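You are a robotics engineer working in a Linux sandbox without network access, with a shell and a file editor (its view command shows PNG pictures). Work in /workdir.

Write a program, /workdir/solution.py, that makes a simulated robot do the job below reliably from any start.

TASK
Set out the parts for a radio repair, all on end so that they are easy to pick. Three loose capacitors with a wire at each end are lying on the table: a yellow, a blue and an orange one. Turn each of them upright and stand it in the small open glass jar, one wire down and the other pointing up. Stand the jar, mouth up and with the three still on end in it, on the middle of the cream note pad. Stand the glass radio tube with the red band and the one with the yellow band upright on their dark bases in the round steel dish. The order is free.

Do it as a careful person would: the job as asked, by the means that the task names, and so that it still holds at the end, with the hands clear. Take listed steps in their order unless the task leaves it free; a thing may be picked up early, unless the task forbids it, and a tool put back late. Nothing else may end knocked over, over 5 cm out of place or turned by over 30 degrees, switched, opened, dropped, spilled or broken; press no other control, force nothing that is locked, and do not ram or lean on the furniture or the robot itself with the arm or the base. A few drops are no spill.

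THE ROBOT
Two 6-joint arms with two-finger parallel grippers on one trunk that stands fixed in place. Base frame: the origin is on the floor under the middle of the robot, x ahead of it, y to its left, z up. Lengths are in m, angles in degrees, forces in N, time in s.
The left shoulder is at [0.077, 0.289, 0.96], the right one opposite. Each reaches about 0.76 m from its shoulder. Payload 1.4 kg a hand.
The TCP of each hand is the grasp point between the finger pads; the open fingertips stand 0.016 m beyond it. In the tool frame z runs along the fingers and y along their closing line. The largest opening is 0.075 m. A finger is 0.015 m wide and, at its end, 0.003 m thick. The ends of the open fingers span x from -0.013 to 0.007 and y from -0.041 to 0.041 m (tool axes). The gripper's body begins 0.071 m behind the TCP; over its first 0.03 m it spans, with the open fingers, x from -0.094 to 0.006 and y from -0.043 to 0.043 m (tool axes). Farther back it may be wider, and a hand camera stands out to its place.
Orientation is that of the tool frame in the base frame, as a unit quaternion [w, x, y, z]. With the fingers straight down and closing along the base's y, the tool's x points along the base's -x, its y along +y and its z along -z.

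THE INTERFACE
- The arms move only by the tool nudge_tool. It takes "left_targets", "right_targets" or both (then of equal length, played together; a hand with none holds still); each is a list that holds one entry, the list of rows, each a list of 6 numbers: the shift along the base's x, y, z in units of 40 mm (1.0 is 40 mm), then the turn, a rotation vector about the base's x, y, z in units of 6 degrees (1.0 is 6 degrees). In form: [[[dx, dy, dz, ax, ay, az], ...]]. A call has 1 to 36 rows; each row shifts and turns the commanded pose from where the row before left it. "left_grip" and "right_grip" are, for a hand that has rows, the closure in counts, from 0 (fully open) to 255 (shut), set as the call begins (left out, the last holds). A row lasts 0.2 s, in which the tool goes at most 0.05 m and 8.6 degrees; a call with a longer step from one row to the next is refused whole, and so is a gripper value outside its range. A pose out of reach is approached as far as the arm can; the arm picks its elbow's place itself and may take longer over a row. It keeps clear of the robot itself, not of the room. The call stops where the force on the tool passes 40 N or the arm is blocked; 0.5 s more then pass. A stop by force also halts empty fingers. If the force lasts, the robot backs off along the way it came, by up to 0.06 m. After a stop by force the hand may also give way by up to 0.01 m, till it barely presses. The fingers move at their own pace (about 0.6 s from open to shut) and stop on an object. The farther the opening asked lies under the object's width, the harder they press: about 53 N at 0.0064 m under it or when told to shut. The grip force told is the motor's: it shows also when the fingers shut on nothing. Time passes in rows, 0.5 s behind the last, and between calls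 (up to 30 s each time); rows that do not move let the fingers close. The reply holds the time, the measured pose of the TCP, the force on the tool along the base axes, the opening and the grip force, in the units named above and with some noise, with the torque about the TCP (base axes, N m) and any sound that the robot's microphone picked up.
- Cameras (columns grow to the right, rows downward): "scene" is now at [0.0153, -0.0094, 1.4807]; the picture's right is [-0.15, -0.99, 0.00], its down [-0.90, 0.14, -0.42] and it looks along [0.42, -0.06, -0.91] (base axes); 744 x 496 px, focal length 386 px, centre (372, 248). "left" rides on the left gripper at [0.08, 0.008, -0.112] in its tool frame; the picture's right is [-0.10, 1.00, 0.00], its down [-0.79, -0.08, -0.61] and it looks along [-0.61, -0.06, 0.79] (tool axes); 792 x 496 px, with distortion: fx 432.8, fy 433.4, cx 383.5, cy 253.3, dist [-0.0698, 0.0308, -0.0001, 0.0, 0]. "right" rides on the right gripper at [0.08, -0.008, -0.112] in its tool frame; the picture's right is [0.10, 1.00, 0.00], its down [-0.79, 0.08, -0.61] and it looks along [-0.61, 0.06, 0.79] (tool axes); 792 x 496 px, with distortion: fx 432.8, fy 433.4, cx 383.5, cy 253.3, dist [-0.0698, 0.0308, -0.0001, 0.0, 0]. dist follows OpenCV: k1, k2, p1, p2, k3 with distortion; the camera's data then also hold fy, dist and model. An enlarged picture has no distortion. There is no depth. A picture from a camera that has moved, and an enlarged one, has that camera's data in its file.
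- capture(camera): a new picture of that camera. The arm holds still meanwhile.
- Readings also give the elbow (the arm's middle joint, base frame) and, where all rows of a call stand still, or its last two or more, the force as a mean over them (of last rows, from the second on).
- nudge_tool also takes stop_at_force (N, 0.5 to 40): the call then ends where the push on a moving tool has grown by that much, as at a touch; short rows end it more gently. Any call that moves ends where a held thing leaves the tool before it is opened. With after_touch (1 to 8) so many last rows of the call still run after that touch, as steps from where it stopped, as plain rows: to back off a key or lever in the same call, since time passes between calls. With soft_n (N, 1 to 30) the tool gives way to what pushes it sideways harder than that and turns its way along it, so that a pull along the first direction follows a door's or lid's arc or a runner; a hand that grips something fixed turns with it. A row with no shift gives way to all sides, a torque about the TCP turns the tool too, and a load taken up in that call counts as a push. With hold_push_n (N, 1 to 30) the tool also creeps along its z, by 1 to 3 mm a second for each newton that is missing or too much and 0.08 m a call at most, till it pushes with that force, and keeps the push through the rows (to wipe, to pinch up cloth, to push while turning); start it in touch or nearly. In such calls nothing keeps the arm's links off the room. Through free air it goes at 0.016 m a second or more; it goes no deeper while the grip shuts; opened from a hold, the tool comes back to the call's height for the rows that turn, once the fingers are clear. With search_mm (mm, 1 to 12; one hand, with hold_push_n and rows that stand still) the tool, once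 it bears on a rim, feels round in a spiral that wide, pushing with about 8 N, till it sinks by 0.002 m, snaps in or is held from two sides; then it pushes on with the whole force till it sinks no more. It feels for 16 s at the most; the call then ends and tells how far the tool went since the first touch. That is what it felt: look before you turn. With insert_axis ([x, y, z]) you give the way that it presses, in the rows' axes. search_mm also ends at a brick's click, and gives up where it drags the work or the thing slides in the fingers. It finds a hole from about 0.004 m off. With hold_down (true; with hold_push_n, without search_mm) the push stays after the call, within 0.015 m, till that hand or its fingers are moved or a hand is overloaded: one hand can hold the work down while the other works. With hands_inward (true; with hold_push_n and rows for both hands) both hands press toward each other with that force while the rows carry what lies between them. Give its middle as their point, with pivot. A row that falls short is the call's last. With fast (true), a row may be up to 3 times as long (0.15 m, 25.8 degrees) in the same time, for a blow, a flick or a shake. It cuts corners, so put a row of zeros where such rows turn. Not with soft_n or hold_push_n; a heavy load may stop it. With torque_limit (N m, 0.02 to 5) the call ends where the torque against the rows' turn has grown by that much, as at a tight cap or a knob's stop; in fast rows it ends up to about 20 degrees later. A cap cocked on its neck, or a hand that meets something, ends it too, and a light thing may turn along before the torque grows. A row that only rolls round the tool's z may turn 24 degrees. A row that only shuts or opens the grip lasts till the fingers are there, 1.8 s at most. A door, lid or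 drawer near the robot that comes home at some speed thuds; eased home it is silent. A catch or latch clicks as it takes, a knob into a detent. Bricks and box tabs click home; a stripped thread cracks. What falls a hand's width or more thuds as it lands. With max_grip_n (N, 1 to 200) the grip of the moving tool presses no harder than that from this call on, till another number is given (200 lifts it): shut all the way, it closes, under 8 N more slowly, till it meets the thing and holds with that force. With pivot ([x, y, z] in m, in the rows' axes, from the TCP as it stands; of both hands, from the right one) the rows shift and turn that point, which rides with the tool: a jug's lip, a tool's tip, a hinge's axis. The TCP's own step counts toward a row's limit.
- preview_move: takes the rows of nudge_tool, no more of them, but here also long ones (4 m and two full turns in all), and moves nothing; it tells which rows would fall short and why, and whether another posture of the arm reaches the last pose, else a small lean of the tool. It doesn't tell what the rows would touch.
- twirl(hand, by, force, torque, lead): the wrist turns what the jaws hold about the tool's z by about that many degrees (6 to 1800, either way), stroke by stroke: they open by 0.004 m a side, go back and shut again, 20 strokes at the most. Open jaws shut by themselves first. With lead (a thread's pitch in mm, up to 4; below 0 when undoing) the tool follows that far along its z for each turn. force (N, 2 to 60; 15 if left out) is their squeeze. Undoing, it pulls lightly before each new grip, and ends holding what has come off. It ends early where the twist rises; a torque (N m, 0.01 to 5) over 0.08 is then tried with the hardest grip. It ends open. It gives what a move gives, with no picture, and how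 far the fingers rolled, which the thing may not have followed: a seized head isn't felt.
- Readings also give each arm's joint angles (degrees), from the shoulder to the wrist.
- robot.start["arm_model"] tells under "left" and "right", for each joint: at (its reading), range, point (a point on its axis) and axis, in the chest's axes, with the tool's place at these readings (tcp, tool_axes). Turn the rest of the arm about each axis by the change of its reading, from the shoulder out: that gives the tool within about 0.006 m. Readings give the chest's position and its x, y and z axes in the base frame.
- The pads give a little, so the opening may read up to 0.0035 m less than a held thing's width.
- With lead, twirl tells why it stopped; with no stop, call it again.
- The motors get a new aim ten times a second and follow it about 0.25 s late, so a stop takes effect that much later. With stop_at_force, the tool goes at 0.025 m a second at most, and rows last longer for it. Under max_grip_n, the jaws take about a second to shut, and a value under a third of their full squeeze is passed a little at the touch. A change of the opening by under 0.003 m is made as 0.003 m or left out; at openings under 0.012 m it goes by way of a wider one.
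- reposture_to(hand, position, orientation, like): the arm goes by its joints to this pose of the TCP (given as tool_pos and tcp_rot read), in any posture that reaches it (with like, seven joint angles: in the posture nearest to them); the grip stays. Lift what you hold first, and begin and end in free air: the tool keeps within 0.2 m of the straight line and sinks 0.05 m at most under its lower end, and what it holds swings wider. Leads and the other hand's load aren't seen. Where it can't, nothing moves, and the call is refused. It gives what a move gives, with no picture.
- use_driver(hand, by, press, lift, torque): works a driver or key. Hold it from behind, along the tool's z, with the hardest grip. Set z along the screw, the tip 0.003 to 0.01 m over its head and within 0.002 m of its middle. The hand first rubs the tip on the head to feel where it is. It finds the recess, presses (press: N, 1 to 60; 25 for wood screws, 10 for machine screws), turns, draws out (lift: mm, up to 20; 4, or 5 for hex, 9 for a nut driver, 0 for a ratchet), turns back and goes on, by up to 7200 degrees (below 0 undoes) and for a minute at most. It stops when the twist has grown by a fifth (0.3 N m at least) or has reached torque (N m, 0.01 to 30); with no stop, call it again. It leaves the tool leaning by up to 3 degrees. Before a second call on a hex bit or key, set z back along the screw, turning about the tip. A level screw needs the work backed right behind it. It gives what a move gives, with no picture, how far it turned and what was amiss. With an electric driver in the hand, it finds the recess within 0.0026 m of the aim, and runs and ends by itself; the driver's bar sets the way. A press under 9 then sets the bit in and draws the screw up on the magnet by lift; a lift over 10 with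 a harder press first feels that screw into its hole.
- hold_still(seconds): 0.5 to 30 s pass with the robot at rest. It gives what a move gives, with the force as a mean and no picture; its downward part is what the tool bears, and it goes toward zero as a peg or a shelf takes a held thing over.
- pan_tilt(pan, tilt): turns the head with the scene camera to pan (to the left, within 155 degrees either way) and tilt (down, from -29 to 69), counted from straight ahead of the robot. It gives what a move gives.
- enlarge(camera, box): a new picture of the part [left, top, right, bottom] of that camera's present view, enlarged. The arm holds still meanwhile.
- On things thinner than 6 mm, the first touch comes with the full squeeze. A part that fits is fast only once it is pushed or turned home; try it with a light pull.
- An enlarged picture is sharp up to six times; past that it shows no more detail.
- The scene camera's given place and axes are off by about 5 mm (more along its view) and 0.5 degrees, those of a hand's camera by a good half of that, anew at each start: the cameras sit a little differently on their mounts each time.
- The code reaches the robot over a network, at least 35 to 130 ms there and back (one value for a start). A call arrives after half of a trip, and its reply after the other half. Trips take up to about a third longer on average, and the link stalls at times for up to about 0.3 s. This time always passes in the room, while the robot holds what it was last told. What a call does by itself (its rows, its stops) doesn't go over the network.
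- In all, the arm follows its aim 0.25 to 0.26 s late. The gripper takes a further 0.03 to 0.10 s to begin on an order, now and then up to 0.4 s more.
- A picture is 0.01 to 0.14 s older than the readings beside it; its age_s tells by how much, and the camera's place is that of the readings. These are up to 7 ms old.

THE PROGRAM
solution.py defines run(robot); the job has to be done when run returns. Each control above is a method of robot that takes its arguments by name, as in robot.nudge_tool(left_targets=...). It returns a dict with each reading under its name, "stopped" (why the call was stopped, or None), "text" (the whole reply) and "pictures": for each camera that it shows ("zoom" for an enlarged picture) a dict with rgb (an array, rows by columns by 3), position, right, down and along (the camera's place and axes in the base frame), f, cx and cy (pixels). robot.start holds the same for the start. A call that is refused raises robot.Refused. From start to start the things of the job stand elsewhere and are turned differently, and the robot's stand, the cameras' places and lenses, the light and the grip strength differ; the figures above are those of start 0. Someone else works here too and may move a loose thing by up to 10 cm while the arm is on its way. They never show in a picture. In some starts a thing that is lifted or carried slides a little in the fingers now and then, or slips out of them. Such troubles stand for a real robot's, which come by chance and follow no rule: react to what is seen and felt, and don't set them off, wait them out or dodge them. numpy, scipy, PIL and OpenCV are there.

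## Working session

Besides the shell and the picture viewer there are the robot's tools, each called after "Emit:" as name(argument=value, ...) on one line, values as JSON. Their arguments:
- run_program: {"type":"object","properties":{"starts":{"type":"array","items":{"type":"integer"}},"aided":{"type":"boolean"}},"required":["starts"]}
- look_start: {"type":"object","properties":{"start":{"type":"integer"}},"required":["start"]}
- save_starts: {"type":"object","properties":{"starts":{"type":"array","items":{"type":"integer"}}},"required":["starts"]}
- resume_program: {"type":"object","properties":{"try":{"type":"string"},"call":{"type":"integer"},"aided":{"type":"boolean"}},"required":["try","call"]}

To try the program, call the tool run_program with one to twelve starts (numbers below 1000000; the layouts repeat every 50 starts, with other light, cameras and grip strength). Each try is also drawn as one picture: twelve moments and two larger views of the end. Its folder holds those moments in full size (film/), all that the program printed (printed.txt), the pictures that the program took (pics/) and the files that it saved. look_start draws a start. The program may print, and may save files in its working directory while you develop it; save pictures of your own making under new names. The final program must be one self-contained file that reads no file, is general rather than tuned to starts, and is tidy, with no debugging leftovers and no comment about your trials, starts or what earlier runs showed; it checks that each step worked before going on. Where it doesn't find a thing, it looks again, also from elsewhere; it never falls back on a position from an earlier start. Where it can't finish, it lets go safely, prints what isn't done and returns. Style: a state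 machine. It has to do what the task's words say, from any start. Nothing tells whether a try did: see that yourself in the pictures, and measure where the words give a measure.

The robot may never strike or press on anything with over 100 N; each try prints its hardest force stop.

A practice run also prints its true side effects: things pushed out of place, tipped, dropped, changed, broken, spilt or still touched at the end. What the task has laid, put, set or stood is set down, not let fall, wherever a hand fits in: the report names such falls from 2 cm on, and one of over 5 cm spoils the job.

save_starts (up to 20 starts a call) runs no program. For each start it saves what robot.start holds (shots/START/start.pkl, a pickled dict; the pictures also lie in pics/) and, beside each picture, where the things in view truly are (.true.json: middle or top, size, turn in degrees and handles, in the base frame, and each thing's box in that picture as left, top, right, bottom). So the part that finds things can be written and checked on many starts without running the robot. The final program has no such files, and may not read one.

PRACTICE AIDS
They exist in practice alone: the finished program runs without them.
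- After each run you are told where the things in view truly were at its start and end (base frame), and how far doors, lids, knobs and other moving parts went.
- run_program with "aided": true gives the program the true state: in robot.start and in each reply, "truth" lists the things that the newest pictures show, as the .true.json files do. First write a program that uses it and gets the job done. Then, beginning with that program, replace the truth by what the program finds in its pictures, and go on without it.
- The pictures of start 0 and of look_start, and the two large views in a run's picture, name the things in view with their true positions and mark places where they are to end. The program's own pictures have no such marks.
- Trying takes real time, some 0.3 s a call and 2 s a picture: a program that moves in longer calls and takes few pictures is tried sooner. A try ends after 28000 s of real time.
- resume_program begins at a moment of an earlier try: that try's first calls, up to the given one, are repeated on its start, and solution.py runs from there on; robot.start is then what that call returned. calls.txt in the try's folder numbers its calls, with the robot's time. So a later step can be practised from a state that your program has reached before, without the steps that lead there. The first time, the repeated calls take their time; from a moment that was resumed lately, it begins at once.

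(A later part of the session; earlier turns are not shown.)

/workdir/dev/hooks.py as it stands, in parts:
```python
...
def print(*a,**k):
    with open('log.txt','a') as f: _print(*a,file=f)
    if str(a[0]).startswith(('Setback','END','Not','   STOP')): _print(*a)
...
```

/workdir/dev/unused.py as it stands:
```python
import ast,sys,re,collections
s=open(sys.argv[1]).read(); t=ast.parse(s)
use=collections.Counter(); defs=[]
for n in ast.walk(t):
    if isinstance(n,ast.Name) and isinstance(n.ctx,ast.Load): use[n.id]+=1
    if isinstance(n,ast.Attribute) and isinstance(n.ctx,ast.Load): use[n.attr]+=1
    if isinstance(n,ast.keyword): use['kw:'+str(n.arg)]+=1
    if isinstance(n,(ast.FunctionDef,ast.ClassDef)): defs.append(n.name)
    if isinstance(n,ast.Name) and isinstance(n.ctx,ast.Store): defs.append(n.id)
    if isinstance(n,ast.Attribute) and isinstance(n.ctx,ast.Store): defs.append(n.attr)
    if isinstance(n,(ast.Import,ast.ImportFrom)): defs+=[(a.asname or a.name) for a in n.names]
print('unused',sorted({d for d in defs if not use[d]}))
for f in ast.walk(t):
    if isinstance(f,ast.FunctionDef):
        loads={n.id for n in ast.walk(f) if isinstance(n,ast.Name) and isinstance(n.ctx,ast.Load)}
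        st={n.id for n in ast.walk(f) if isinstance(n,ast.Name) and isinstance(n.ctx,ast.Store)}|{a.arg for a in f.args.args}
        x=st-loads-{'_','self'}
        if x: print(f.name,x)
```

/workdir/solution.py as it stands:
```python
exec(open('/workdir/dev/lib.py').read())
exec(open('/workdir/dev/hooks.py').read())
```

```bash
cd /workdir && cat src/d_world.py
```

```text
# ---------------------------------------------------------------- the estimate

@dataclass(frozen=True)
class Posture:
    """Joint angles as read, and the side (-1 to 1) of each joint's play that they lie on."""
    q: np.ndarray
    play: np.ndarray = 0.0


def cross_matrix(v):
    return np.array([[0, -v[2], v[1]], [v[2], 0, -v[0]], [-v[1], v[0], 0]])


def carried(rate, lever):
    """The twist of a point of a rigid body, from that of a point `lever` before it."""
    return np.vstack([rate[:3] - cross_matrix(lever) @ rate[3:], rate[3:]])


class World:
    """A Kalman filter over the poses of the things and the errors of arms and cameras."""

    DRIFT = DEG * np.array([0.05, 0.08, 0.08, 0.12, 0.12, 0.12])
    DRIFT_WAY = 40 * DEG
    # The spread of an arm's errors: five kinds for each joint, its base's place, its camera's mount.
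    ARM_ERRORS = {
        "zero": DEG * np.array([0.7, 0.7, 0.7, 2.5, 2.0, 2.7]),
        "sag": DEG * np.array([0.0, 0.6, 0.6, 1.0, 1.0, 0.0]),
        "lash": DEG * np.array([0.0, 0.0, 0.0, 0.2, 0.2, 0.0]),
        "play": DEG * np.array([0.12, 0.04, 0.04, 0.05, 0.05, 0.1]),
        "drift": DRIFT,
        "base": MM * np.array([11.0, 5.0, 6.0]),
        "mount": np.r_[2 * MM, 2 * MM, 3 * MM, np.full(3, 0.35 * DEG)],
    }
    HEAD_ERROR = np.r_[5 * MM, 5 * MM, 10 * MM, np.full(3, 0.6 * DEG)]

    def __init__(self, chains, mounts, things):
        self.chains, self.mounts, self.things = chains, mounts, things
        sizes = {"head": 6, **{thing: 6 for thing in things}}
        sizes.update({(side, name): len(spread) for side in SIDES for name, spread in self.ARM_ERRORS.items()})
        ends = np.cumsum(list(sizes.values()))
        self.blocks = {key: slice(end - size, end) for (key, size), end in zip(sizes.items(), ends)}
        self.x, self.P = np.zeros(ends[-1]), np.zeros((ends[-1], ends[-1]))
        self.last_q = {side: chains[side].at for side in SIDES}
        self._reset("head", 0.0, np.diag(self.HEAD_ERROR))
        for side in SIDES:
            self.forget_arm(side)

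    def __getitem__(self, key):
        return self.x[self.blocks[key]]

    def _reset(self, key, value, root):
        block = self.blocks[key]
        self.x[block] = value
        self.P[block, :] = self.P[:, block] = 0.0
        self.P[block, block] = root @ root.T

    def forget_arm(self, side):
        for name, spread in self.ARM_ERRORS.items():
            self._reset((side, name), 0.0, np.diag(spread))

    def put(self, thing, pose, spread, axes=np.eye(3), holder=None):
        """Starts a thing's estimate anew; `spread` is its doubt along and about the axes."""
        thing.frame, thing.holder = pose.R, holder
        self._reset(thing, np.r_[pose.p, 0, 0, 0], np.kron(np.eye(2), axes) * spread)

    def loosen(self, key, spread):
        block = self.blocks[key]
        self.P[block, block] += np.diag(np.square(spread))

    def pose(self, thing):
        """A thing's pose on the bench or, while it is held, in the tool frame."""
        return Pose(self[thing][:3].copy(), turn(self[thing][3:]) @ thing.frame)

    # -- arms and cameras

    def _joint_terms(self, side, posture):
        tool, _, jacobian = self.chains[side].forward(posture.q)
        weight_at = tool.R @ [-0.03, 0.0, -0.09]
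        load = -carried(jacobian, weight_at)[2] / 0.3
        return {"zero": np.ones(6), "sag": load, "lash": np.tanh(load / 0.03), "play": posture.play,
                "drift": np.ones(6)}

    def _joint_errors(self, side, terms):
        return sum(term * self[side, name] for name, term in terms.items())

    def tool_and_rate(self, side, posture):
        """Where the tool truly is, and how that changes with the state."""
        terms = self._joint_terms(side, posture)
        pose, _, jacobian = self.chains[side].forward(posture.q + self._joint_errors(side, terms))
        rate = np.zeros((6, len(self.x)))
        for name, term in terms.items():
            rate[:, self.blocks[side, name]] = jacobian * term
        rate[:3, self.blocks[side, "base"]] = np.eye(3)
        return pose.shifted(self[side, "base"]), rate

    def tool(self, side, posture):
        return self.tool_and_rate(side, posture)[0]

    def joints_for(self, side, pose, play=0.0):
        """The readings at which the tool truly has this pose, or None."""
        q = self.chains[side].inverse(pose.shifted(-self[side, "base"]))
        if q is None:
            return None
        return q - self._joint_errors(side, self._joint_terms(side, Posture(q - self[side, "zero"], play)))

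    def camera(self, view):
        """Where a view's camera truly was, and how that changes with the state."""
        if view.side is None:
            key, given, rate = "head", view.camera, np.zeros((6, len(self.x)))
        else:
            tool, rate = self.tool_and_rate(view.side, view.posture)
            key, given = (view.side, "mount"), tool @ self.mounts[view.side]
            rate = carried(rate, given.p - tool.p)
        rate[:, self.blocks[key]] = np.kron(np.eye(2), given.R)
        return given @ Pose(self[key][:3], turn(self[key][3:])), rate

    def drift(self, side, q):
        """What the arm's model leaves out changes with the posture."""
        keep = np.exp(-np.linalg.norm(q - self.last_q[side]) / self.DRIFT_WAY - 0.02)
        block = self.blocks[side, "drift"]
        self.x[block] *= keep
        self.P[block, :] *= keep
        self.P[:, block] *= keep
        self.P[block, block] += np.diag(self.DRIFT ** 2) * (1 - keep ** 2)
        self.last_q[side] = q

    def correct(self, prior, residuals, rates, noise):
        """One step of the iterated filter; returns how unlikely the prior makes the new state."""
        x, P = prior
        inverse = np.linalg.inv(rates @ P @ rates.T + noise)
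        pull = rates.T @ inverse @ (residuals + rates @ (self.x - x))
        self.x = x + P @ pull
        self.P = P - P @ rates.T @ inverse @ rates @ P
        self.P = (self.P + self.P.T) / 2
        return pull @ P @ pull

    def snapshot(self):
        return self.x.copy(), self.P.copy()

    def restore(self, snapshot):
        self.x, self.P = (part.copy() for part in snapshot)


class Sighting:
    """Matches the things of the world with one view, and corrects the world by it."""

    GOOD, GOOD_IN_HAND = 0.5, 0.3
    SURPRISING = 25
    SLIDE = np.r_[4 * MM, 0.8 * MM, 4 * MM, 1.5 * DEG, 6 * DEG, 1.5 * DEG]

    def __init__(self, world, view, wanted=()):
        self.world, self.view, self.wanted = world, view, wanted
        self.surprise = 0.0
        self.refresh()

    def refresh(self):
        """Takes up the present estimate."""
        self.camera, self.camera_rate = self.world.camera(self.view)
        if self.view.side:
            self.tool, self.tool_rate = self.world.tool_and_rate(self.view.side, self.view.posture)
        self.screens = {thing: self._placed(thing)[0].inverse() for thing in self.world.things
                        if thing.frame is not None and thing.holder in (None, self.view.side)}

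    def _placed(self, thing):
        """A thing's pose and its rate; None stands for the gripper itself."""
        if thing is None:
            return self.tool, self.tool_rate
        pose, rate, axes = self.world.pose(thing), np.zeros_like(self.camera_rate), np.eye(3)
        if thing.holder:
            rate, axes = carried(self.tool_rate, self.tool.R @ pose.p), self.tool.R
            pose = self.tool @ pose
        rate[:, self.world.blocks[thing]] = np.kron(np.eye(2), axes)
        return pose, rate

    def _hidden(self, thing, points):
        """Which of a thing's points lie behind another thing or behind the gripper."""
        hidden = np.zeros(len(points), bool)
        for other, to_other in self.screens.items():
            if other is not thing:
                hidden |= other.hides(to_other.apply(self.camera.p), to_other.apply(points))
        if not self.view.side:
            return hidden
        to_tool, width = self.tool.inverse(), self.view.width
        eye, points = to_tool.apply(self.camera.p), to_tool.apply(points)
        hidden |= HAND_SOLIDS[0].hides(eye, points, 3 * MM)
        for side in (-1, 1):
            hidden |= FINGER_SOLID.hides(from_finger(eye, side, width), from_finger(points, side, width), MM)
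        return hidden

    def marks(self, thing, pose):
        if thing is None:
            features = [Feature("outline", "dark", 0.2, on_finger(FINGERTIP, side, self.view.width))
                        for side in (-1, 1)]
            hidden = lambda points: points[:, 2] < -3 * MM
        else:
            features = thing.features
            hidden = lambda points: self._hidden(thing, pose.apply(points))
        traced = (self.view.trace(feature, self.camera.inverse() @ pose, hidden) for feature in features)
        return [marks for marks in traced if marks is not None]

    def _pixel_rates(self, points, pose, rate):
        """How the pixels of a thing's points change with the state."""
        places = pose.apply(points)
        x, y, z = self.camera.inverse().apply(places).T
        zero = np.zeros(len(z))
        by_place = np.stack([np.column_stack([1 / z, zero, -x / z ** 2]),
                             np.column_stack([zero, 1 / z, -y / z ** 2])], axis=1)
        by_place = self.view.focal[0] * by_place @ self.camera.R.T
        return (by_place @ (rate[:3] - self.camera_rate[:3])
                + np.cross((places - pose.p)[:, None], by_place) @ rate[3:]
                - np.cross((places - self.camera.p)[:, None], by_place) @ self.camera_rate[3:])

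    def best_shift(self, traced, shifts, costs=0.0, slack=2.5):
        """The shift at which the telling marks fit best, and how well."""
        fits = [np.clip(self.view.response(marks, shifts, slack), -0.5, 1.2).mean(axis=0) * marks.share
                for marks in traced if marks.feature.telling]
        scores = np.sum(fits, axis=0) / share_of(traced)
        best = np.argmax(scores - costs)
        return shifts[best], scores[best]

    def search(self, thing):
        """Looks for a thing as far around its expected place as the doubt reaches.

        Too little of it in sight gives no verdict; of those wanted, a little will do.
        """
        pose, rate = self._placed(thing)
        traced = self.marks(thing, pose)
        if share_of(traced) < (0.12 if thing in self.wanted else 0.55):
            return None, None
        rates = self._pixel_rates(traced[0].points.mean(axis=0, keepdims=True), pose, rate)[0]
        doubt = rates @ self.world.P @ rates.T + np.eye(2) * 1.5 ** 2
        reach = np.minimum(3.5 * np.sqrt(np.diag(doubt)), 150)
        step = max(1.0, reach.max() / 60)
        shifts = np.stack(np.meshgrid(*(np.arange(-r, r, step) for r in reach)), axis=-1).reshape(-1, 2)
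        distances = np.einsum("ij,jk,ik->i", shifts, np.linalg.inv(doubt), shifts)
        inside = distances < 3.5 ** 2
        return self.best_shift(traced, shifts[inside], 0.015 * distances[inside], 2.0 + step / 2)

    def fit(self, shifts, prior):
        """Fits the state to the marks of these things, each of which lies off by its shift."""
        for stage, reach in enumerate((7, 4, 3)):
            residuals, rates, noises = [], [], []
            for thing, shift in shifts.items():
                pose, rate = self._placed(thing)
                shift = shift if stage == 0 else np.zeros(2)
                for marks in self.marks(thing, pose):
                    offsets, found = self.view.offsets(marks, shift, reach)
                    if found.sum() < 3:
                        continue
                    offsets, normals = offsets[found], marks.normals[found]
                    misfits = offsets - normals @ shift
                    misfits -= np.median(misfits)
                    common = 0.3 + marks.feature.doubt * marks.scale
                    swell = 0.0 if marks.feature.style == "line" else 2 * common
                    noises.append(np.diag(1 + (misfits / (reach / 4)) ** 2) + swell ** 2
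                                  + common ** 2 * normals @ normals.T)
                    residuals.append(offsets)
                    rates.append(np.einsum("ij,ijk->ik", normals,
                                           self._pixel_rates(marks.points[found], pose, rate)))
            if residuals:
                self.surprise = self.world.correct(prior, np.concatenate(residuals), np.vstack(rates),
                                                   block_diag(*noises))
                self.refresh()

    def _match_once(self, things):
        self.refresh()
        prior, found, missed = self.world.snapshot(), [], []
        for thing in things:
            shift, score = self.search(thing)
            if score is None:
                continue
            if score < (self.GOOD_IN_HAND if thing is not None and thing.holder else self.GOOD):
                missed.append(thing)
                continue
            self.fit({**{other: np.zeros(2) for other in found}, thing: shift}, prior)
            found.append(thing)
        return found, missed

    def match(self, things):
        """Returns the things that were found, and those that should have been but were not."""
        side = self.view.side
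        if side is None:
            return self._match_once(things)
        held = [thing for thing in things if thing is not None and thing.holder]
        self.world.drift(side, self.view.posture.q)
        for thing in held:
            self.world.loosen(thing, self.SLIDE / 8)
        before = self.world.snapshot()
        found, missed = self._match_once(things)
        if missed or self.surprise > self.SURPRISING:
            first, surprised = self.world.snapshot(), self.surprise > self.SURPRISING
            self.world.restore(before)
            self.world.loosen((side, "drift"), 6 * World.DRIFT)
            for thing in held:
                self.world.loosen(thing, self.SLIDE)
            found_now, missed_now = self._match_once(things)
            if len(found_now) + surprised > len(found):
                return found_now, missed_now
            self.world.restore(first)
            self.refresh()
        return found, missed
```

```bash
cd /workdir && cat src/e_survey.py
```

```text
# ---------------------------------------------------------------- finding things

CELL = MM
MAP_X, MAP_Y = np.arange(0.18, 0.80, CELL), np.arange(-0.66, 0.66, CELL)
FAR_EDGE = 0.74
LOW = 5 * MM


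def on_map(row, column, height=0.0):
    return np.stack(np.broadcast_arrays(MAP_X[0] + row * CELL, MAP_Y[0] + column * CELL, TABLE + height), axis=-1)


def cell_of(points):
    return np.round((points[..., :2] - [MAP_X[0], MAP_Y[0]]) / CELL).clip(-5000, 5000).astype(np.int32)


def disc(radius):
    return cv2.getStructuringElement(cv2.MORPH_ELLIPSE, (2 * round(radius / CELL) + 1,) * 2)


def ring_mean(chart, radius, width, weight=np.ones_like):
    """The mean of a chart over a ring around each of its cells, weighted by the bearing."""
    span = np.arange(-int((radius + width) / CELL), int((radius + width) / CELL) + 1) * CELL
    ring = np.abs(np.hypot(span[:, None], span) - radius) < width / 2
    kernel = ring * weight(np.arctan2(span, span[:, None])) / ring.sum()
    return cv2.filter2D(chart.astype(np.float32), -1, kernel.astype(np.float32))


def peaks(chart, count, least):
    """The places of a chart's highest peaks."""
    tops = (chart == cv2.dilate(chart, np.ones((21, 21), np.uint8))) & (chart > least)
    rows, columns = np.nonzero(tops & (MAP_X < FAR_EDGE)[:, None])
    best = np.argsort(-chart[rows, columns])[:count]
    return on_map(rows[best], columns[best])


def blobs(mask, gap, least, most):
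    """The cells of each patch of a mask whose area (m^2) lies in a range, small gaps closed."""
    mask = cv2.morphologyEx(mask.astype(np.uint8), cv2.MORPH_CLOSE, disc(gap))
    _, labels, stats, _ = cv2.connectedComponentsWithStats(mask)
    for label, (left, top, width, height, area) in enumerate(stats):
        if label and least < area * CELL ** 2 < most:
            rows, columns = np.nonzero(labels[top:top + height, left:left + width] == label)
            yield on_map(rows + top, columns + left)


def standing(place, heading=0.0, height=0.0):
    return Pose(np.r_[place[:2], TABLE + height], turn(UP * heading))


def lying(place, heading, height):
    return Pose(np.r_[place[:2], TABLE + height], axes_along(level(heading), UP))


def leaning(thing, jar, azimuth, tip=None, gap=0.0):
    """A capacitor in the jar, leaning to the rim; `tip` is its lower end's offset from the middle."""
    at_rim = level(azimuth) * (JAR_NECK - thing.width / 2 - gap)
    tip = at_rim - level(azimuth) * 5.5 * MM if tip is None else tip
    axis = unit(at_rim + UP * (JAR_HEIGHT - JAR_FLOOR) - tip)
    return Pose(jar.p + UP * JAR_FLOOR + tip + axis * WIRE_END, axes_along(axis))


class Survey:
    """Finds things anywhere in a view: colours and circles propose poses, the marks judge them."""

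    SHIFTS = np.stack(np.meshgrid(*[np.arange(-4.0, 4.5)] * 2), axis=-1).reshape(-1, 2)
    SURE = {"pad": 0.75, "dish": 0.7, "jar": 0.75, "tube": 0.68, "capacitor": 0.75}

    def __init__(self, sighting):
        self.sighting, self.view = sighting, sighting.view
        self.lookups = {}

    def chart(self, colour, height):
        """A colour field as a map of the level at this height over the bench."""
        if height not in self.lookups:
            places = on_map(np.arange(len(MAP_X))[:, None], np.arange(len(MAP_Y)), height)
            pixels = self.view.project(self.sighting.camera.inverse().apply(places)).astype(np.float32)
            self.lookups[height] = pixels, self.view.contains(pixels, 0)
        pixels, inside = self.lookups[height]
        return self.view.sample(colour, pixels) * inside

    def edges(self, height):
        """The strength and the bearing of the change of brightness."""
        along_x, along_y = np.gradient(cv2.GaussianBlur(self.chart("grey", height), (0, 0), 0.8))
        return np.hypot(along_x, along_y), np.arctan2(along_y, along_x)

    def shade(self, clouds, height, margin):
        """The cells of the map at this height that the clouds of points cover in this view."""
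        eye, mask = self.sighting.camera.p, np.zeros((len(MAP_X), len(MAP_Y)), np.uint8)
        for cloud in clouds:
            cast = eye + (cloud - eye) * (TABLE + height - eye[2]) / np.minimum(cloud[:, 2:] - eye[2], -MM)
            cv2.fillConvexPoly(mask, cv2.convexHull(cell_of(cast)[:, ::-1].copy()), 1)
        return cv2.dilate(mask, disc(margin)) > 0

    def best(self, thing, poses, slack=1.8, least=None):
        """The pose that the picture bears out best, or None, and its score."""
        winner, top = None, least or self.SURE[thing.kind]
        for pose in poses:
            traced = self.sighting.marks(thing, pose)
            if pose.p[0] > FAR_EDGE or share_of(traced) < (1.2 if thing.kind == "tube" else 0.55):
                continue
            shift, score = self.sighting.best_shift(traced, self.SHIFTS * slack / 1.8, slack=slack)
            if score > top:
                way = self.sighting.camera.R[:, :2] @ shift / traced[0].scale
                sight = pose.p - self.sighting.camera.p
                winner, top = pose.shifted(way - sight * way[2] / sight[2]), score
        return winner, top

    def find_pad(self, thing):
        """At each cream patch of about its size, in its middle or with one corner in common."""
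        area, poses = PAD_SIZE[0] * PAD_SIZE[1], []
        for cells in blobs(self.chart("cream", LOW) > 0.05, 2 * MM, 0.4 * area, 1.6 * area):
            centre, size, angle = cv2.minAreaRect((cells[:, :2] / MM).astype(np.float32))
            middle = standing(np.array(centre) * MM, (angle + 90 * (size[0] < size[1])) * DEG)
            spare = (np.array([max(size), min(size), 0]) * MM - PAD_SIZE) / 2
            poses += [middle.shifted(middle.R @ (spare * way)) for way in box((-1, 0, 1), (-1, 0, 1), (0,))]
        return self.best(thing, poses)[0]

    def find_dish(self, thing):
        height, radius = DISH_RIM
        strength, bearing = self.edges(height)
        score = sum(ring_mean(np.minimum(strength, 0.03) * wave(2 * bearing), radius, 5 * MM,
                              lambda angle, wave=wave: wave(2 * angle)) for wave in (np.cos, np.sin))
        return self.best(thing, [standing(place) for place in peaks(score, 2, 0.0135)])[0]

    def _patches(self, mask, height, floor, least, most):
        """The middle of each patch of a map that lies this high over its floor, and the sight to it."""
        for cells in blobs(mask, 2 * MM, least, most):
            middle = cells.mean(axis=0) + height * UP
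            sight = middle - self.sighting.camera.p
            yield middle + sight * floor(middle) / sight[2], sight

    def _fallen(self, thing, spot, along, dip=0.0):
        """The lying pose, found coarse to fine, of a thing whose axis passes near a spot so far along."""
        scale = self.view.focal[0] / np.linalg.norm(spot - self.sighting.camera.p)
        heading = 0.0
        for offs, slack in ((range(0, 360, 12), 3.5 * MM * scale), (range(-12, 13, 3), 2 * MM * scale)):
            axes = [unit(level(heading + off * DEG) - UP * dip) for off in offs]
            pose, _ = self.best(thing, [Pose(spot - axis * along, axes_along(axis, UP)) for axis in axes],
                                slack, least=0.2)
            if pose is None:
                return []
            spot, heading = pose.apply(UP * along), heading_of(pose.axis)
        return [pose]

    def find_jar(self, thing, stood, floor):
        height, radius = JAR_RING
        olive = np.minimum(self.chart("olive", height), 0.06)
        score = ring_mean(olive, radius, 3 * MM) - np.maximum(ring_mean(olive, radius - 7 * MM, 4 * MM),
                                                              ring_mean(olive, radius + 7 * MM, 4 * MM))
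        upright = self.best(thing, [stood(thing, place) for place in peaks(score, 4, 0.005)])[0]
        return self._find_fallen_jar(thing, floor) if upright is None else upright

    def _find_fallen_jar(self, thing, floor):
        """Under each thin olive arc; the glass, darker than the bench, shows which end is the foot."""
        height = thing.width / 2 + 10 * MM
        olive = (self.chart("olive", height) > 0.03).astype(np.uint8)
        thin = olive > cv2.dilate(cv2.erode(olive, disc(6 * MM)), disc(36 * MM))
        glass = Feature("outline", "grey", -0.08, rings(thing.profile))
        whole, poses = replace(thing, features=thing.features + [glass]), []
        for arc, _ in self._patches(thin, height, floor, 90 * MM ** 2, 800 * MM ** 2):
            on_side = self._fallen(whole, arc - UP * 10 * MM, JAR_RING[0])
            on_neck = self._fallen(whole, arc - UP * 12 * MM, JAR_RING[0], dip=9 * DEG)
            poses.append(self.best(whole, on_side + on_neck, least=0.55)[0])
        return self.best(thing, filter(None, poses), least=0.68)[0]

    def find_tube(self, thing, floor):
        """Upright or lying, at each patch of the colour of the band or of the cap."""
        upright, fallen, top = [], [], thing.profile[-1, 0] - 2 * MM
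        bands, caps = self.chart(thing.colour, BAND_HEIGHT) > 0.25, self.chart("yellow", top) > 0.25
        for band, sight in self._patches(bands, BAND_HEIGHT, floor, 40 * MM ** 2, 1200 * MM ** 2):
            upright += [standing(band + level(heading_of(sight)) * behind, height=floor(band))
                        for behind in (9 * MM, 14 * MM)]
            fallen += self._fallen(thing, band + sight * (thing.width / 2 - BAND_HEIGHT) / sight[2], BAND_HEIGHT)
        for cap, _ in self._patches(caps, top, floor, 20 * MM ** 2, 200 * MM ** 2):
            upright.append(standing(cap, height=floor(cap)))
        upright, upright_score = self.best(thing, upright)
        fallen, fallen_score = self.best(thing, fallen)
        return fallen if upright is None or fallen_score > upright_score + 0.15 else upright

    def find_capacitor(self, thing, floor, taken):
        """A lying capacitor, anywhere but in front of the `taken` clouds."""
        mask = (self.chart(thing.colour, LOW) > 0.3) & ~self.shade(taken, LOW, MM)
        poses = []
        for cells in blobs(mask, 2 * MM, 110 * MM ** 2, 900 * MM ** 2):
            middle = cells.mean(axis=0)
            long_way = np.linalg.svd(cells - middle, full_matrices=False)[2][0]
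            poses += [lying(middle, heading_of(long_way) + off, floor(middle) + thing.width / 2)
                      for off in (-8 * DEG, 0.0, 8 * DEG)]
        return self.best(thing, poses)[0]

    def find_in_jar(self, thing, jar):
        tips = [np.zeros(3)] + [level(way) * 13 * MM for way in np.arange(0, 360, 60) * DEG]
        return self.best(thing, [leaning(thing, jar, azimuth, tip)
                                 for azimuth in np.arange(0, 360, 20) * DEG for tip in tips])[0]

    def clutter(self, known):
        """Points on whatever else lies on the bench, and each cell's distance from it or the edge."""
        grey = self.chart("grey", LOW)
        bright = cv2.morphologyEx((grey > 0.7).astype(np.uint8), cv2.MORPH_OPEN, disc(8 * MM))
        outlines = cv2.findContours(bright, cv2.RETR_EXTERNAL, cv2.CHAIN_APPROX_SIMPLE)[0]
        bench = cv2.fillConvexPoly(np.zeros_like(bright), cv2.convexHull(max(outlines, key=cv2.contourArea)), 1)
        bench = cv2.erode(np.maximum.accumulate(bench, axis=0), disc(18 * MM))
        foreign = ((self.edges(LOW)[0] > 0.045) & ~self.shade(known, LOW, 10 * MM)
                   | (grey < 0.6) & ~self.shade(known, LOW, 25 * MM)) & (bench > 0)
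        foreign = cv2.morphologyEx(foreign.astype(np.uint8), cv2.MORPH_CLOSE, disc(4 * MM))
        outlines = cv2.findContours(foreign, cv2.RETR_EXTERNAL, cv2.CHAIN_APPROX_SIMPLE)[0]
        foreign = cv2.drawContours(np.zeros_like(foreign), [o for o in outlines if cv2.arcLength(o, True) > 30],
                                   -1, 1, cv2.FILLED)
        girth = cv2.dilate(cv2.distanceTransform(foreign, cv2.DIST_L2, 3), disc(8 * MM)) * CELL
        rows, columns = np.nonzero(foreign[::4, ::4])
        heights = np.clip(1.5 * girth[::4, ::4][rows, columns], 4 * MM, 32 * MM)
        room = cv2.distanceTransform(bench & (1 - foreign), cv2.DIST_L2, 3) * CELL
        return on_map(4 * rows, 4 * columns, heights), room
```

```bash
cd /workdir && cat src/h_plan.py
```

```text
# ---------------------------------------------------------------- planning

# Where along its axis a thing is gripped, and how much wider than it the fingers stand.
GRIP_AT = {"capacitor": 9.5 * MM, "tube": 45 * MM, "jar": 27 * MM}
GAPE = {"capacitor": 18 * MM, "tube": 30 * MM, "jar": 26 * MM}
RELEASE_GAPE = {"capacitor": 6 * MM, "tube": 16 * MM, "jar": 20 * MM}
TIGHT_GAPE = 12 * MM

# A capacitor's distance from the jar's rim on its way in, and when it is let go.
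RIM_GAPS = (5.5 * MM, 3.5 * MM)
LAST_RIM_GAP = 2 * MM

OVER_ALL = TABLE + 125 * MM
OVER_JAR = 72 * MM
BACK = 45 * MM
FAR = 30 * MM


def hand_corners(width):
    return np.vstack([on_finger(FINGER, side, width) for side in (-1, 1)] + [HAND_BODY])


def lowest(pose, points):
    return pose.apply(points)[:, 2].min()


def hand_clearance(pose, width, cloud):
    """How far the gripper is from the nearest point of a cloud, up to FAR."""
    local = pose.inverse().apply(cloud)
    local = local[(np.abs(local - [0, 0, -0.1]) < [0.105 + FAR, 0.062 + FAR, 0.116 + FAR]).all(axis=1)]
    if not len(local):
        return FAR
    beside = np.column_stack([local[:, 0], np.abs(local[:, 1]) - width / 2, local[:, 2]])
    return min(FAR, FINGER_SOLID.distance(beside).min(), *(solid.distance(local).min() for solid in HAND_SOLIDS))


def thing_clearance(thing, pose, cloud):
    local = pose.inverse().apply(cloud[np.linalg.norm(cloud - pose.p, axis=1) < 0.1 + FAR])
    local = local[np.hypot(local[:, 0], local[:, 1]) < thing.width / 2 + FAR]
    return min(FAR, thing.distance(local).min()) if len(local) else FAR


def backed(pose, distance):
    return pose.shifted(-pose.axis * distance)


def rocked(thing, held):
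    """How a held thing will stand in the tool frame once it is let go.

    A jar that was taken lying leaves the hand no room over the bench, so it is set on its foot's far edge.
    """
    rock = np.clip(np.arctan2(held.axis[0], -held.axis[2]) - 34 * DEG, 0, 25 * DEG) * (thing.kind == "jar")
    edge = Pose(held.p + unit(UP - held.axis * held.axis[2]) * thing.profile[0, 1], np.eye(3))
    return edge @ Pose(np.zeros(3), turn(np.array([0, rock, 0]))) @ edge.inverse() @ held


@dataclass(frozen=True)
class Grasp:
    """A way to take a thing. On a lying one the heading counts from the way its axis points."""
    side: str
    thing: Thing
    heading: float
    tilt: float
    lean: float = 0.0
    lying: bool = False
    tight: bool = False

    @property
    def opening(self):
        return min(OPEN, self.thing.width + (TIGHT_GAPE if self.tight else GAPE[self.thing.kind]))

    def is_like(self, other):
        return ((self.side, self.thing) == (other.side, other.thing)
                and abs(wrap(self.heading - other.heading)) < 20 * DEG)

    def held_pose(self, pose):
        """The thing's pose, a capacitor's axis pointing to the end that is to go up."""
        if self.thing.kind == "capacitor" and np.cos(self.heading) > 0:
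            return Pose(pose.p, pose.R @ np.diag([1.0, -1.0, -1.0]))
        return pose

    def tool_pose(self, pose):
        spot = self.held_pose(pose).apply(UP * GRIP_AT[self.thing.kind])
        if not self.lying:
            return Pose(spot, hand_axes(self.heading, self.tilt, self.lean))
        axes = hand_axes(heading_of(pose.axis) + self.heading, self.tilt, self.lean)
        depth = min(self.thing.width / 2, 12 * MM)
        tool = Pose(spot - axes @ [2 * MM, 0, 12 * MM], axes)
        tips = np.vstack([on_finger(FINGER[:4], side, self.thing.width) for side in (-1, 1)])
        return tool.shifted(UP * (spot[2] - depth - lowest(tool, tips)))

    def in_hand(self, tool, pose):
        """Where the thing comes to lie in the tool frame when the fingers close on it."""
        held = tool.inverse() @ self.held_pose(pose)
        axis = unit(held.axis * [1, 0, 1])
        spot = held.apply(UP * GRIP_AT[self.thing.kind]) * [1, 0, 1]
        return Pose(spot - axis * GRIP_AT[self.thing.kind], axes_along(axis, (0, 1, 0)))


@dataclass(frozen=True)
class Placing:
    """Where the tool brings a thing, from how far along which way, and its last step in the jar."""
    tool: Pose
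    rise: float
    score: float
    base: Thing
    way: np.ndarray
    to_rim: np.ndarray = None


class Planner:
    """Chooses grasps, places and paths that the arms can reach and that keep clear of all else."""

    def __init__(self, bench):
        self.bench, self.world = bench, bench.world
        self.failed_grasps, self.blocked_ways = [], []

    def cloud(self, near=None, without=()):
        parts = [self.bench.cloud(thing) for thing in self.bench.on_bench() if thing not in without]
        cloud = np.vstack([self.bench.clutter] + parts)
        return cloud if near is None else cloud[flat_distance(cloud, near) < 0.3]

    def bearing(self, side, place):
        return heading_of(place - self.bench.chains[side].points[0])

    def room(self, side, *poses):
        """How far from their limits the joints stay in these poses; below zero out of reach."""
        least = np.inf
        for pose in poses:
            q = self.world.joints_for(side, pose)
            least = min(least, -1.0 if q is None else self.bench.chains[side].room(q))
            if least < 0:
                break
        return least

    # -- grasps

    def _grasp_choices(self, side, thing, any_way):
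        """Grasps, each with a cost for how far it is from the best way to hold the thing."""
        pose = self.bench.pose(thing)
        if self.bench.stands(thing):
            for off, tilt in itertools.product(range(-90, 91, 15), (20, 30, 40, 48, 56)):
                yield (Grasp(side, thing, self.bearing(side, pose.p) + off * DEG, tilt * DEG),
                       abs(tilt - 32) / 60 + abs(off) / 300)
            return
        ends = (0, 180) if thing.kind == "capacitor" or any_way else (180,)
        tilts = (0, 15, 30, 45) if any_way else (35, 40, 46)
        skews = (0, -15, 15, -28, 28) if any_way else (0, -12, 12)
        leans, tights = (0, -8, 8, -16, 16), (False, True) if any_way else (False,)
        for end, tilt, skew, lean, tight in itertools.product(ends, tilts, skews, leans, tights):
            yield (Grasp(side, thing, (end + skew) * DEG, tilt * DEG, lean * DEG, lying=True, tight=tight),
                   abs(tilt - 40) / 100 + abs(skew) / 30 + (lean / 15) ** 2 + tight)

    def grasps(self, side, thing, any_way=False):
        """The grasps that can be made, with their scores, the best first."""
        pose = self.bench.pose(thing)
        others, own = self.cloud(pose.p, [thing, self.bench.pad]), self.bench.cloud(thing)
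        rated = []
        for grasp, cost in self._grasp_choices(side, thing, any_way):
            tool = grasp.tool_pose(pose)
            sweep = [tool, backed(tool, BACK / 2), backed(tool, BACK), tool.shifted(UP * 30 * MM)]
            room = self.room(side, *sweep)
            if room < 2 * DEG or lowest(tool, HAND_SOLIDS[-1].points) < TABLE + 12 * MM:
                continue
            clear = min(hand_clearance(spot, grasp.opening, others) for spot in sweep)
            cost += 0.5 * sum(grasp.is_like(other) for other in self.failed_grasps)
            if clear > 2 * MM and hand_clearance(tool, grasp.opening, own) > 0:
                rated.append((min(clear / (12 * MM), 1.2) + min(room / (30 * DEG), 0.5) - cost, grasp))
        return sorted(rated, key=lambda pair: -pair[0])

    # -- places

    def _spun(self, side, held, place, axis, spins):
        """The reachable tool poses that bring the held thing's origin and axis there."""
        axes, from_thing = axes_along(axis, UP if abs(axis[2]) < 0.7 else (1, 0, 0)), held.inverse()
        for spin in spins:
            tool = Pose(place, axes @ turn(UP * spin * DEG)) @ from_thing
            if tool.axis[2] < -0.3:
                room = self.room(side, tool)
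                if room > DEG:
                    yield tool, min(room / (30 * DEG), 0.5)

    def _set_down(self, side, thing, held, spots, base=None, rise=20 * MM):
        """The best way to set a thing down at one of the spots: (origin, axis, cost)."""
        cloud = self.cloud(spots[0][0] if base else None, [thing, self.bench.pad] + self.bench.riders(thing))
        opening, best = min(OPEN, thing.width + RELEASE_GAPE[thing.kind]), None
        for place, axis, cost in spots:
            near = cloud[flat_distance(cloud, place) < 0.3]
            final, spins = (rocked(thing, held), range(0, 360, 15)) if abs(axis[2]) > 0.7 else (held, (90, 270))
            for tool, ease in self._spun(side, final, place, axis, spins):
                sweep = [tool, tool.shifted(UP * rise / 2), tool.shifted(UP * rise), backed(tool, BACK)]
                if self.room(side, *sweep[2:]) < 0 or lowest(tool, HAND_BODY) < TABLE + 10 * MM:
                    continue
                clear = min(thing_clearance(thing, tool @ held, near),
                            *(hand_clearance(spot, opening, near) for spot in sweep))
                score = (min(clear / (12 * MM), 1.2) + ease - cost
                         - 0.1 * abs(wrap(heading_of(tool.axis) - self.bearing(side, place))))
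                if clear > 3 * MM and (best is None or score > best.score):
                    best = Placing(tool, rise, score, base, UP)
        return best

    def on_pad(self, side, thing, held):
        middle = self.bench.pose(self.bench.pad).apply(UP * PAD_SIZE[2])
        return self._set_down(side, thing, held, [(middle, UP, 0.0)], self.bench.pad)

    def in_dish(self, side, thing, held):
        middle = self.bench.pose(self.bench.dish).p + UP * DISH_FLOOR[0]
        outward = self.bearing(side, middle)
        spots = [(middle + level(outward + off * DEG) * 27 * MM, UP, abs(off) / 400)
                 for off in range(-180, 180, 30)]
        return self._set_down(side, thing, held, spots, self.bench.dish, rise=45 * MM)

    def _ways_into_jar(self, side, thing, held, azimuths):
        """Placings with the capacitor leaning to the rim and as low as the hand fits, by azimuth."""
        jar = self.bench.jar
        place, glass = self.bench.pose(jar), self.bench.cloud(jar)
        around = self.cloud(place.p, [thing, jar, self.bench.pad] + self.bench.riders(jar))
        opening = thing.width + RELEASE_GAPE[thing.kind]
        for (index, azimuth), gap in itertools.product(enumerate(azimuths), RIM_GAPS):
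            slot, to_rim = leaning(thing, place, azimuth, gap=gap), level(azimuth) * (gap - LAST_RIM_GAP)
            for tool, ease in self._spun(side, held, slot.p, slot.axis, range(0, 360, 15)):
                at_rim = tool.shifted(to_rim)
                drops = list(itertools.dropwhile(
                    lambda drop: hand_clearance(at_rim.shifted(slot.axis * drop), opening, glass) < 3 * MM,
                    np.arange(2, 13, 2) * MM))
                if not drops or self.room(side, tool.shifted(slot.axis * OVER_JAR)) < 0:
                    continue
                low = tool.shifted(slot.axis * drops[0])
                clear = min(hand_clearance(low, opening, around),
                            lowest(low, hand_corners(opening)) - TABLE - 6 * MM)
                if clear <= 4 * MM:
                    continue
                failures = sum(abs(wrap(azimuth - heading_of(way.way))) < 30 * DEG
                               and angle_between(tool.axis, way.tool.axis) < 30 * DEG for way in self.blocked_ways)
                for drop in drops:
                    score = min(clear / (12 * MM), 1.0) + ease - drop / (9 * MM) - failures
                    raised = tool.shifted(slot.axis * drop)
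                    yield index, gap, Placing(raised, OVER_JAR - drop, score, jar, slot.axis, to_rim)

    def in_jar(self, side, thing, held):
        """The way in that keeps best clear of those that are in, and leaves room for those to come."""
        bench, azimuths = self.bench, np.arange(0, 360, 20) * DEG
        ways = list(self._ways_into_jar(side, thing, held, azimuths))
        if not ways:
            return None
        slots, rim_gaps, placings = zip(*ways)
        slots = np.array(slots)
        to_thing = [(placing.tool @ held).inverse() for placing in placings]
        shifts, turns = np.array([pose.p for pose in to_thing]), np.array([pose.R.T for pose in to_thing])
        fingers = [held.inverse().apply(on_finger(FINGER, sign, thing.width + MM)) for sign in (-1, 1)]
        swept = [Convex(np.vstack([points, points + UP * OVER_JAR])) for points in fingers]
        body, jar = thing.body.points, bench.pose(bench.jar)

        def scores(cloud):
            local = cloud[cloud[:, 2] > jar.p[2] + 28 * MM] @ turns + shifts[:, None]
            girth = np.interp(local[..., 2], body[:, 2].min() - [6 * MM, 0.0], [0.0, thing.width / 2])
            gaps = np.min([flat_distance(local, 0) - girth] + [solid.distance(local) for solid in swept], axis=0)
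            gaps = np.minimum(gaps.min(axis=1, initial=FAR), rim_gaps)
            return [placing.score for placing in placings] + gaps / (2 * MM)

        inmates = bench.riders(bench.jar)
        now = scores(np.vstack([np.zeros((0, 3))] + [bench.cloud(other) for other in inmates]))
        later = np.full(len(azimuths), now.max())
        if len(inmates) < 2:
            beside = np.array([np.minimum(now, scores(leaning(thing, jar, azimuth).apply(thing.surface)))
                               for azimuth in azimuths])
            later = beside.max(axis=1)
            if not inmates:
                last = np.minimum(beside[:, None], beside[None]).max(axis=2)
                later = np.minimum(beside, last[:, slots]).max(axis=1)
            later = (np.roll(later, 1) + later + np.roll(later, -1)) / 3
        best = np.argmax(np.minimum(now, later[slots]) + 0.5 * (now + later[slots]))
        return replace(placings[best], score=now[best])

    def at_goal(self, side, thing, held):
        return {"capacitor": self.in_jar, "tube": self.in_dish, "jar": self.on_pad}[thing.kind](side, thing, held)

    def can_finish(self, side, thing, held):
        if thing.kind == "capacitor":
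            return any(self._ways_into_jar(side, thing, held, np.arange(0, 360, 90) * DEG))
        return self.at_goal(side, thing, held) is not None

    def goal_of(self, thing):
        return {"capacitor": self.bench.jar, "tube": self.bench.dish, "jar": self.bench.pad}[thing.kind]

    def finisher(self, thing):
        """The arm that stands nearer to where the thing is to go."""
        return "left" if self.bench.pose(self.goal_of(thing)).p[1] > 0 else "right"

    def on_free_spot(self, side, thing, held):
        """A free place on the bench from which the finishing arm can take the thing well."""
        finisher = self.finisher(thing)
        shoulder = self.bench.chains[finisher].points[0]
        rows, columns = np.nonzero(self.bench.room[::15, ::15] > 45 * MM)
        places = on_map(15 * rows, 15 * columns)
        known = np.vstack([self.bench.cloud(other) for other in self.bench.on_bench() if other is not thing])
        space = cKDTree(known[:, :2]).query(places[:, :2])[0]
        costs = (np.abs(flat_distance(places, shoulder) - 0.42) / 0.1 - np.minimum(space, 0.1) / 0.05
                 + np.maximum(flat_distance(places, self.bench.chains[side].points[0]) - 0.45, 0) / 0.1)
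        costs[(space < 45 * MM) | (flat_distance(places, shoulder) > 0.56)] = np.inf
        spots = []
        for index in np.argsort(costs)[:60:4]:
            place, cost = places[index], costs[index] + 2
            if np.isinf(cost) or self.bench.floor(place):
                continue
            outward = self.bearing(finisher, place)
            if thing.kind != "capacitor":
                spots.append((place, UP, cost))
            if thing.kind == "capacitor" or abs(held.axis[2]) < 0.75:
                for off in range(-180, 180, 30):
                    askew = min(abs(off), 180 - abs(off)) if thing.kind == "capacitor" else 100 + 2 * abs(off)
                    spots.append((place + UP * thing.width / 2, -level(outward + off * DEG), cost + askew / 100))
        return self._set_down(side, thing, held, spots) if spots else None

    def _detour(self, thing, least):
        """The best grasp, of those that score over `least`, by which to bring a thing to a free spot."""
        pose, kinds = self.bench.pose(thing), {}
        for side in SIDES:
            for score, grasp in self.grasps(side, thing, any_way=True):
                if score > least:
                    kinds.setdefault((side, grasp.tilt, np.cos(grasp.heading) > 0), (score, grasp))
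        rated = []
        for score, grasp in kinds.values():
            placing = self.on_free_spot(grasp.side, thing, grasp.in_hand(grasp.tool_pose(pose), pose))
            if placing:
                rated.append((2 * score + placing.score, grasp))
        return max(rated, key=lambda pair: pair[0], default=(None, None))[1]

    def choose_grasp(self, thing):
        """A grasp, or None, and whether it brings the thing to its goal or only to a better place."""
        pose, finisher = self.bench.pose(thing), self.finisher(thing)
        top, direct = -np.inf, None
        for side in sorted(SIDES, key=lambda side: side != finisher):
            tried = set()
            for score, grasp in self.grasps(side, thing):
                if score > top and grasp.tilt not in tried:
                    tried.add(grasp.tilt)
                    if self.can_finish(side, thing, grasp.in_hand(grasp.tool_pose(pose), pose)):
                        top, direct = score, grasp
            if top > 0.6:
                return direct, True
        detour = self._detour(thing, top + 0.5)
        return (detour, False) if detour else (direct, True)

    # -- paths

    def vantage(self, side, choices):
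        """A pose over all things from which the hand's camera sees a place: the first choice in reach."""
        for place, heading, tilt, lean in choices:
            axes = hand_axes(heading, tilt, lean)
            tool = Pose(place + axes[:, 0] * 25 * MM, axes)
            tool = backed(tool, (OVER_ALL - lowest(tool, hand_corners(OPEN))) / -tool.axis[2] + MM)
            if self.room(side, tool) > 2 * DEG and tool.p[0] > 0.2:
                return tool
        return None

    def beside(self, side, hover):
        """A pose near a hover from which the fingers do not hide what stands under the hover."""
        for lift, way in itertools.product((40 * MM, 15 * MM), (-hover.R[:, 0], hover.R[:, 1], -hover.R[:, 1])):
            pose = hover.shifted(level(heading_of(way)) * 70 * MM + UP * lift)
            if self.room(side, pose) > 0:
                return pose
        return hover

    def climb(self, side, q):
        """Postures that lift the tool by steps: straight up, drawn in, or else by the shoulder alone."""
        chain, path = self.bench.chains[side], [q]
        for _ in range(20):
            pose, least = self.world.tool(side, Posture(path[-1])), min(chain.room(path[-1]), 0.0)
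            inward = -level(self.bearing(side, pose.p))
            steps = (self.world.joints_for(side, pose.shifted((UP + inward * pull) * 15 * MM))
                     for pull in (0.0, 0.5, 1.0))
            path.append(next((q for q in steps if q is not None and chain.room(q) >= least),
                             path[-1] + np.eye(6)[1] * chain.signs[1] * 2 * DEG))
        return path

    def _crossings(self, side, first, last):
        """The ways between two postures that the arm can go: straight, and by its joints."""
        chain = self.bench.chains[side]
        start, end = (self.world.tool(side, Posture(q)) for q in (first, last))
        straight = [self.world.joints_for(side, spot) for spot in start.line_to(end, 15 * MM, 5 * DEG)]
        swung = list(np.linspace(first, last, 2 + int(np.abs(last - first).max() / (3 * DEG)))[1:])
        least = min(chain.room(first), chain.room(last), 0.0) - 2 * DEG
        return [path for path in (straight, swung) if all(q is not None and chain.room(q) > least for q in path)]

    def path(self, arm, goal, high=False):
        """Joint angles to a pose: up, across and down, as low as is clear, or over all things."""
        side = arm.side
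        thing = next((thing for thing in self.bench.things if thing.holder == side), None)
        cloud = self.cloud(without=[self.bench.pad])
        corners = hand_corners(arm.width)

        def pose_at(q):
            return self.world.tool(side, Posture(q))

        def clearance(pose):
            gaps = [hand_clearance(pose, arm.width, cloud), lowest(pose, corners) - TABLE]
            if thing:
                held = pose @ self.world.pose(thing)
                gaps += [thing_clearance(thing, held, cloud), lowest(held, thing.surface) - TABLE]
            return min(gaps)

        def is_clear(path, margin, floor=0.0):
            return all(clearance(pose) > margin and lowest(pose, corners) > floor for pose in map(pose_at, path))

        end = self.world.joints_for(side, goal)
        if end is None:
            raise Setback(f"the {side} arm cannot reach that far")
        climbs = [self.climb(side, q) for q in (arm.q, end)]
        heights = [np.array([pose_at(q).p[2] for q in climb]) for climb in climbs]
        at_ends = min(clearance(arm.pose), clearance(goal), 12 * MM) - 2 * MM
        for height in min(heights[0][0], heights[1][0]) + np.arange(-5 * MM, 0.3, 15 * MM):
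            up, down = (climb[:1 + np.count_nonzero(levels < height)] for climb, levels in zip(climbs, heights))
            if not is_clear(down, at_ends):
                break
            short = np.linalg.norm(pose_at(down[-1]).p - pose_at(up[-1]).p) < 0.15
            for across in self._crossings(side, up[-1], down[-1]):
                if is_clear(across, at_ends if short else 12 * MM, (OVER_ALL - 5 * MM) * high):
                    return up[1:] + across + down[-2::-1]
        raise Setback(f"no clear path for the {side} arm")

    def part_over(self, arm, path, thing):
        """The first part of a path, as far as the hand stays higher than a thing."""
        top, corners = self.bench.cloud(thing)[:, 2].max() + 6 * MM, hand_corners(arm.width)
        return list(itertools.takewhile(
            lambda q: lowest(self.world.tool(arm.side, Posture(q)), corners) > top, path))
```

```bash
cd /workdir && mkdir -p keep && cp -r src keep/src_029 && cat src/*.py > solution.py && python3 dev/unused.py solution.py; awk 'length>115' solution.py | wc -l; python3 -c "import ast,sys; ast.parse(open('solution.py').read()); print('ok')"; python3 -m pyflakes solution.py 2>&1 | head; grep -n "open(\|pickle\|truth" solution.py
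```

```text
unused ['_', '__getitem__', '__init__', '__matmul__']
0
ok
python3.13: No module named pyflakes
```

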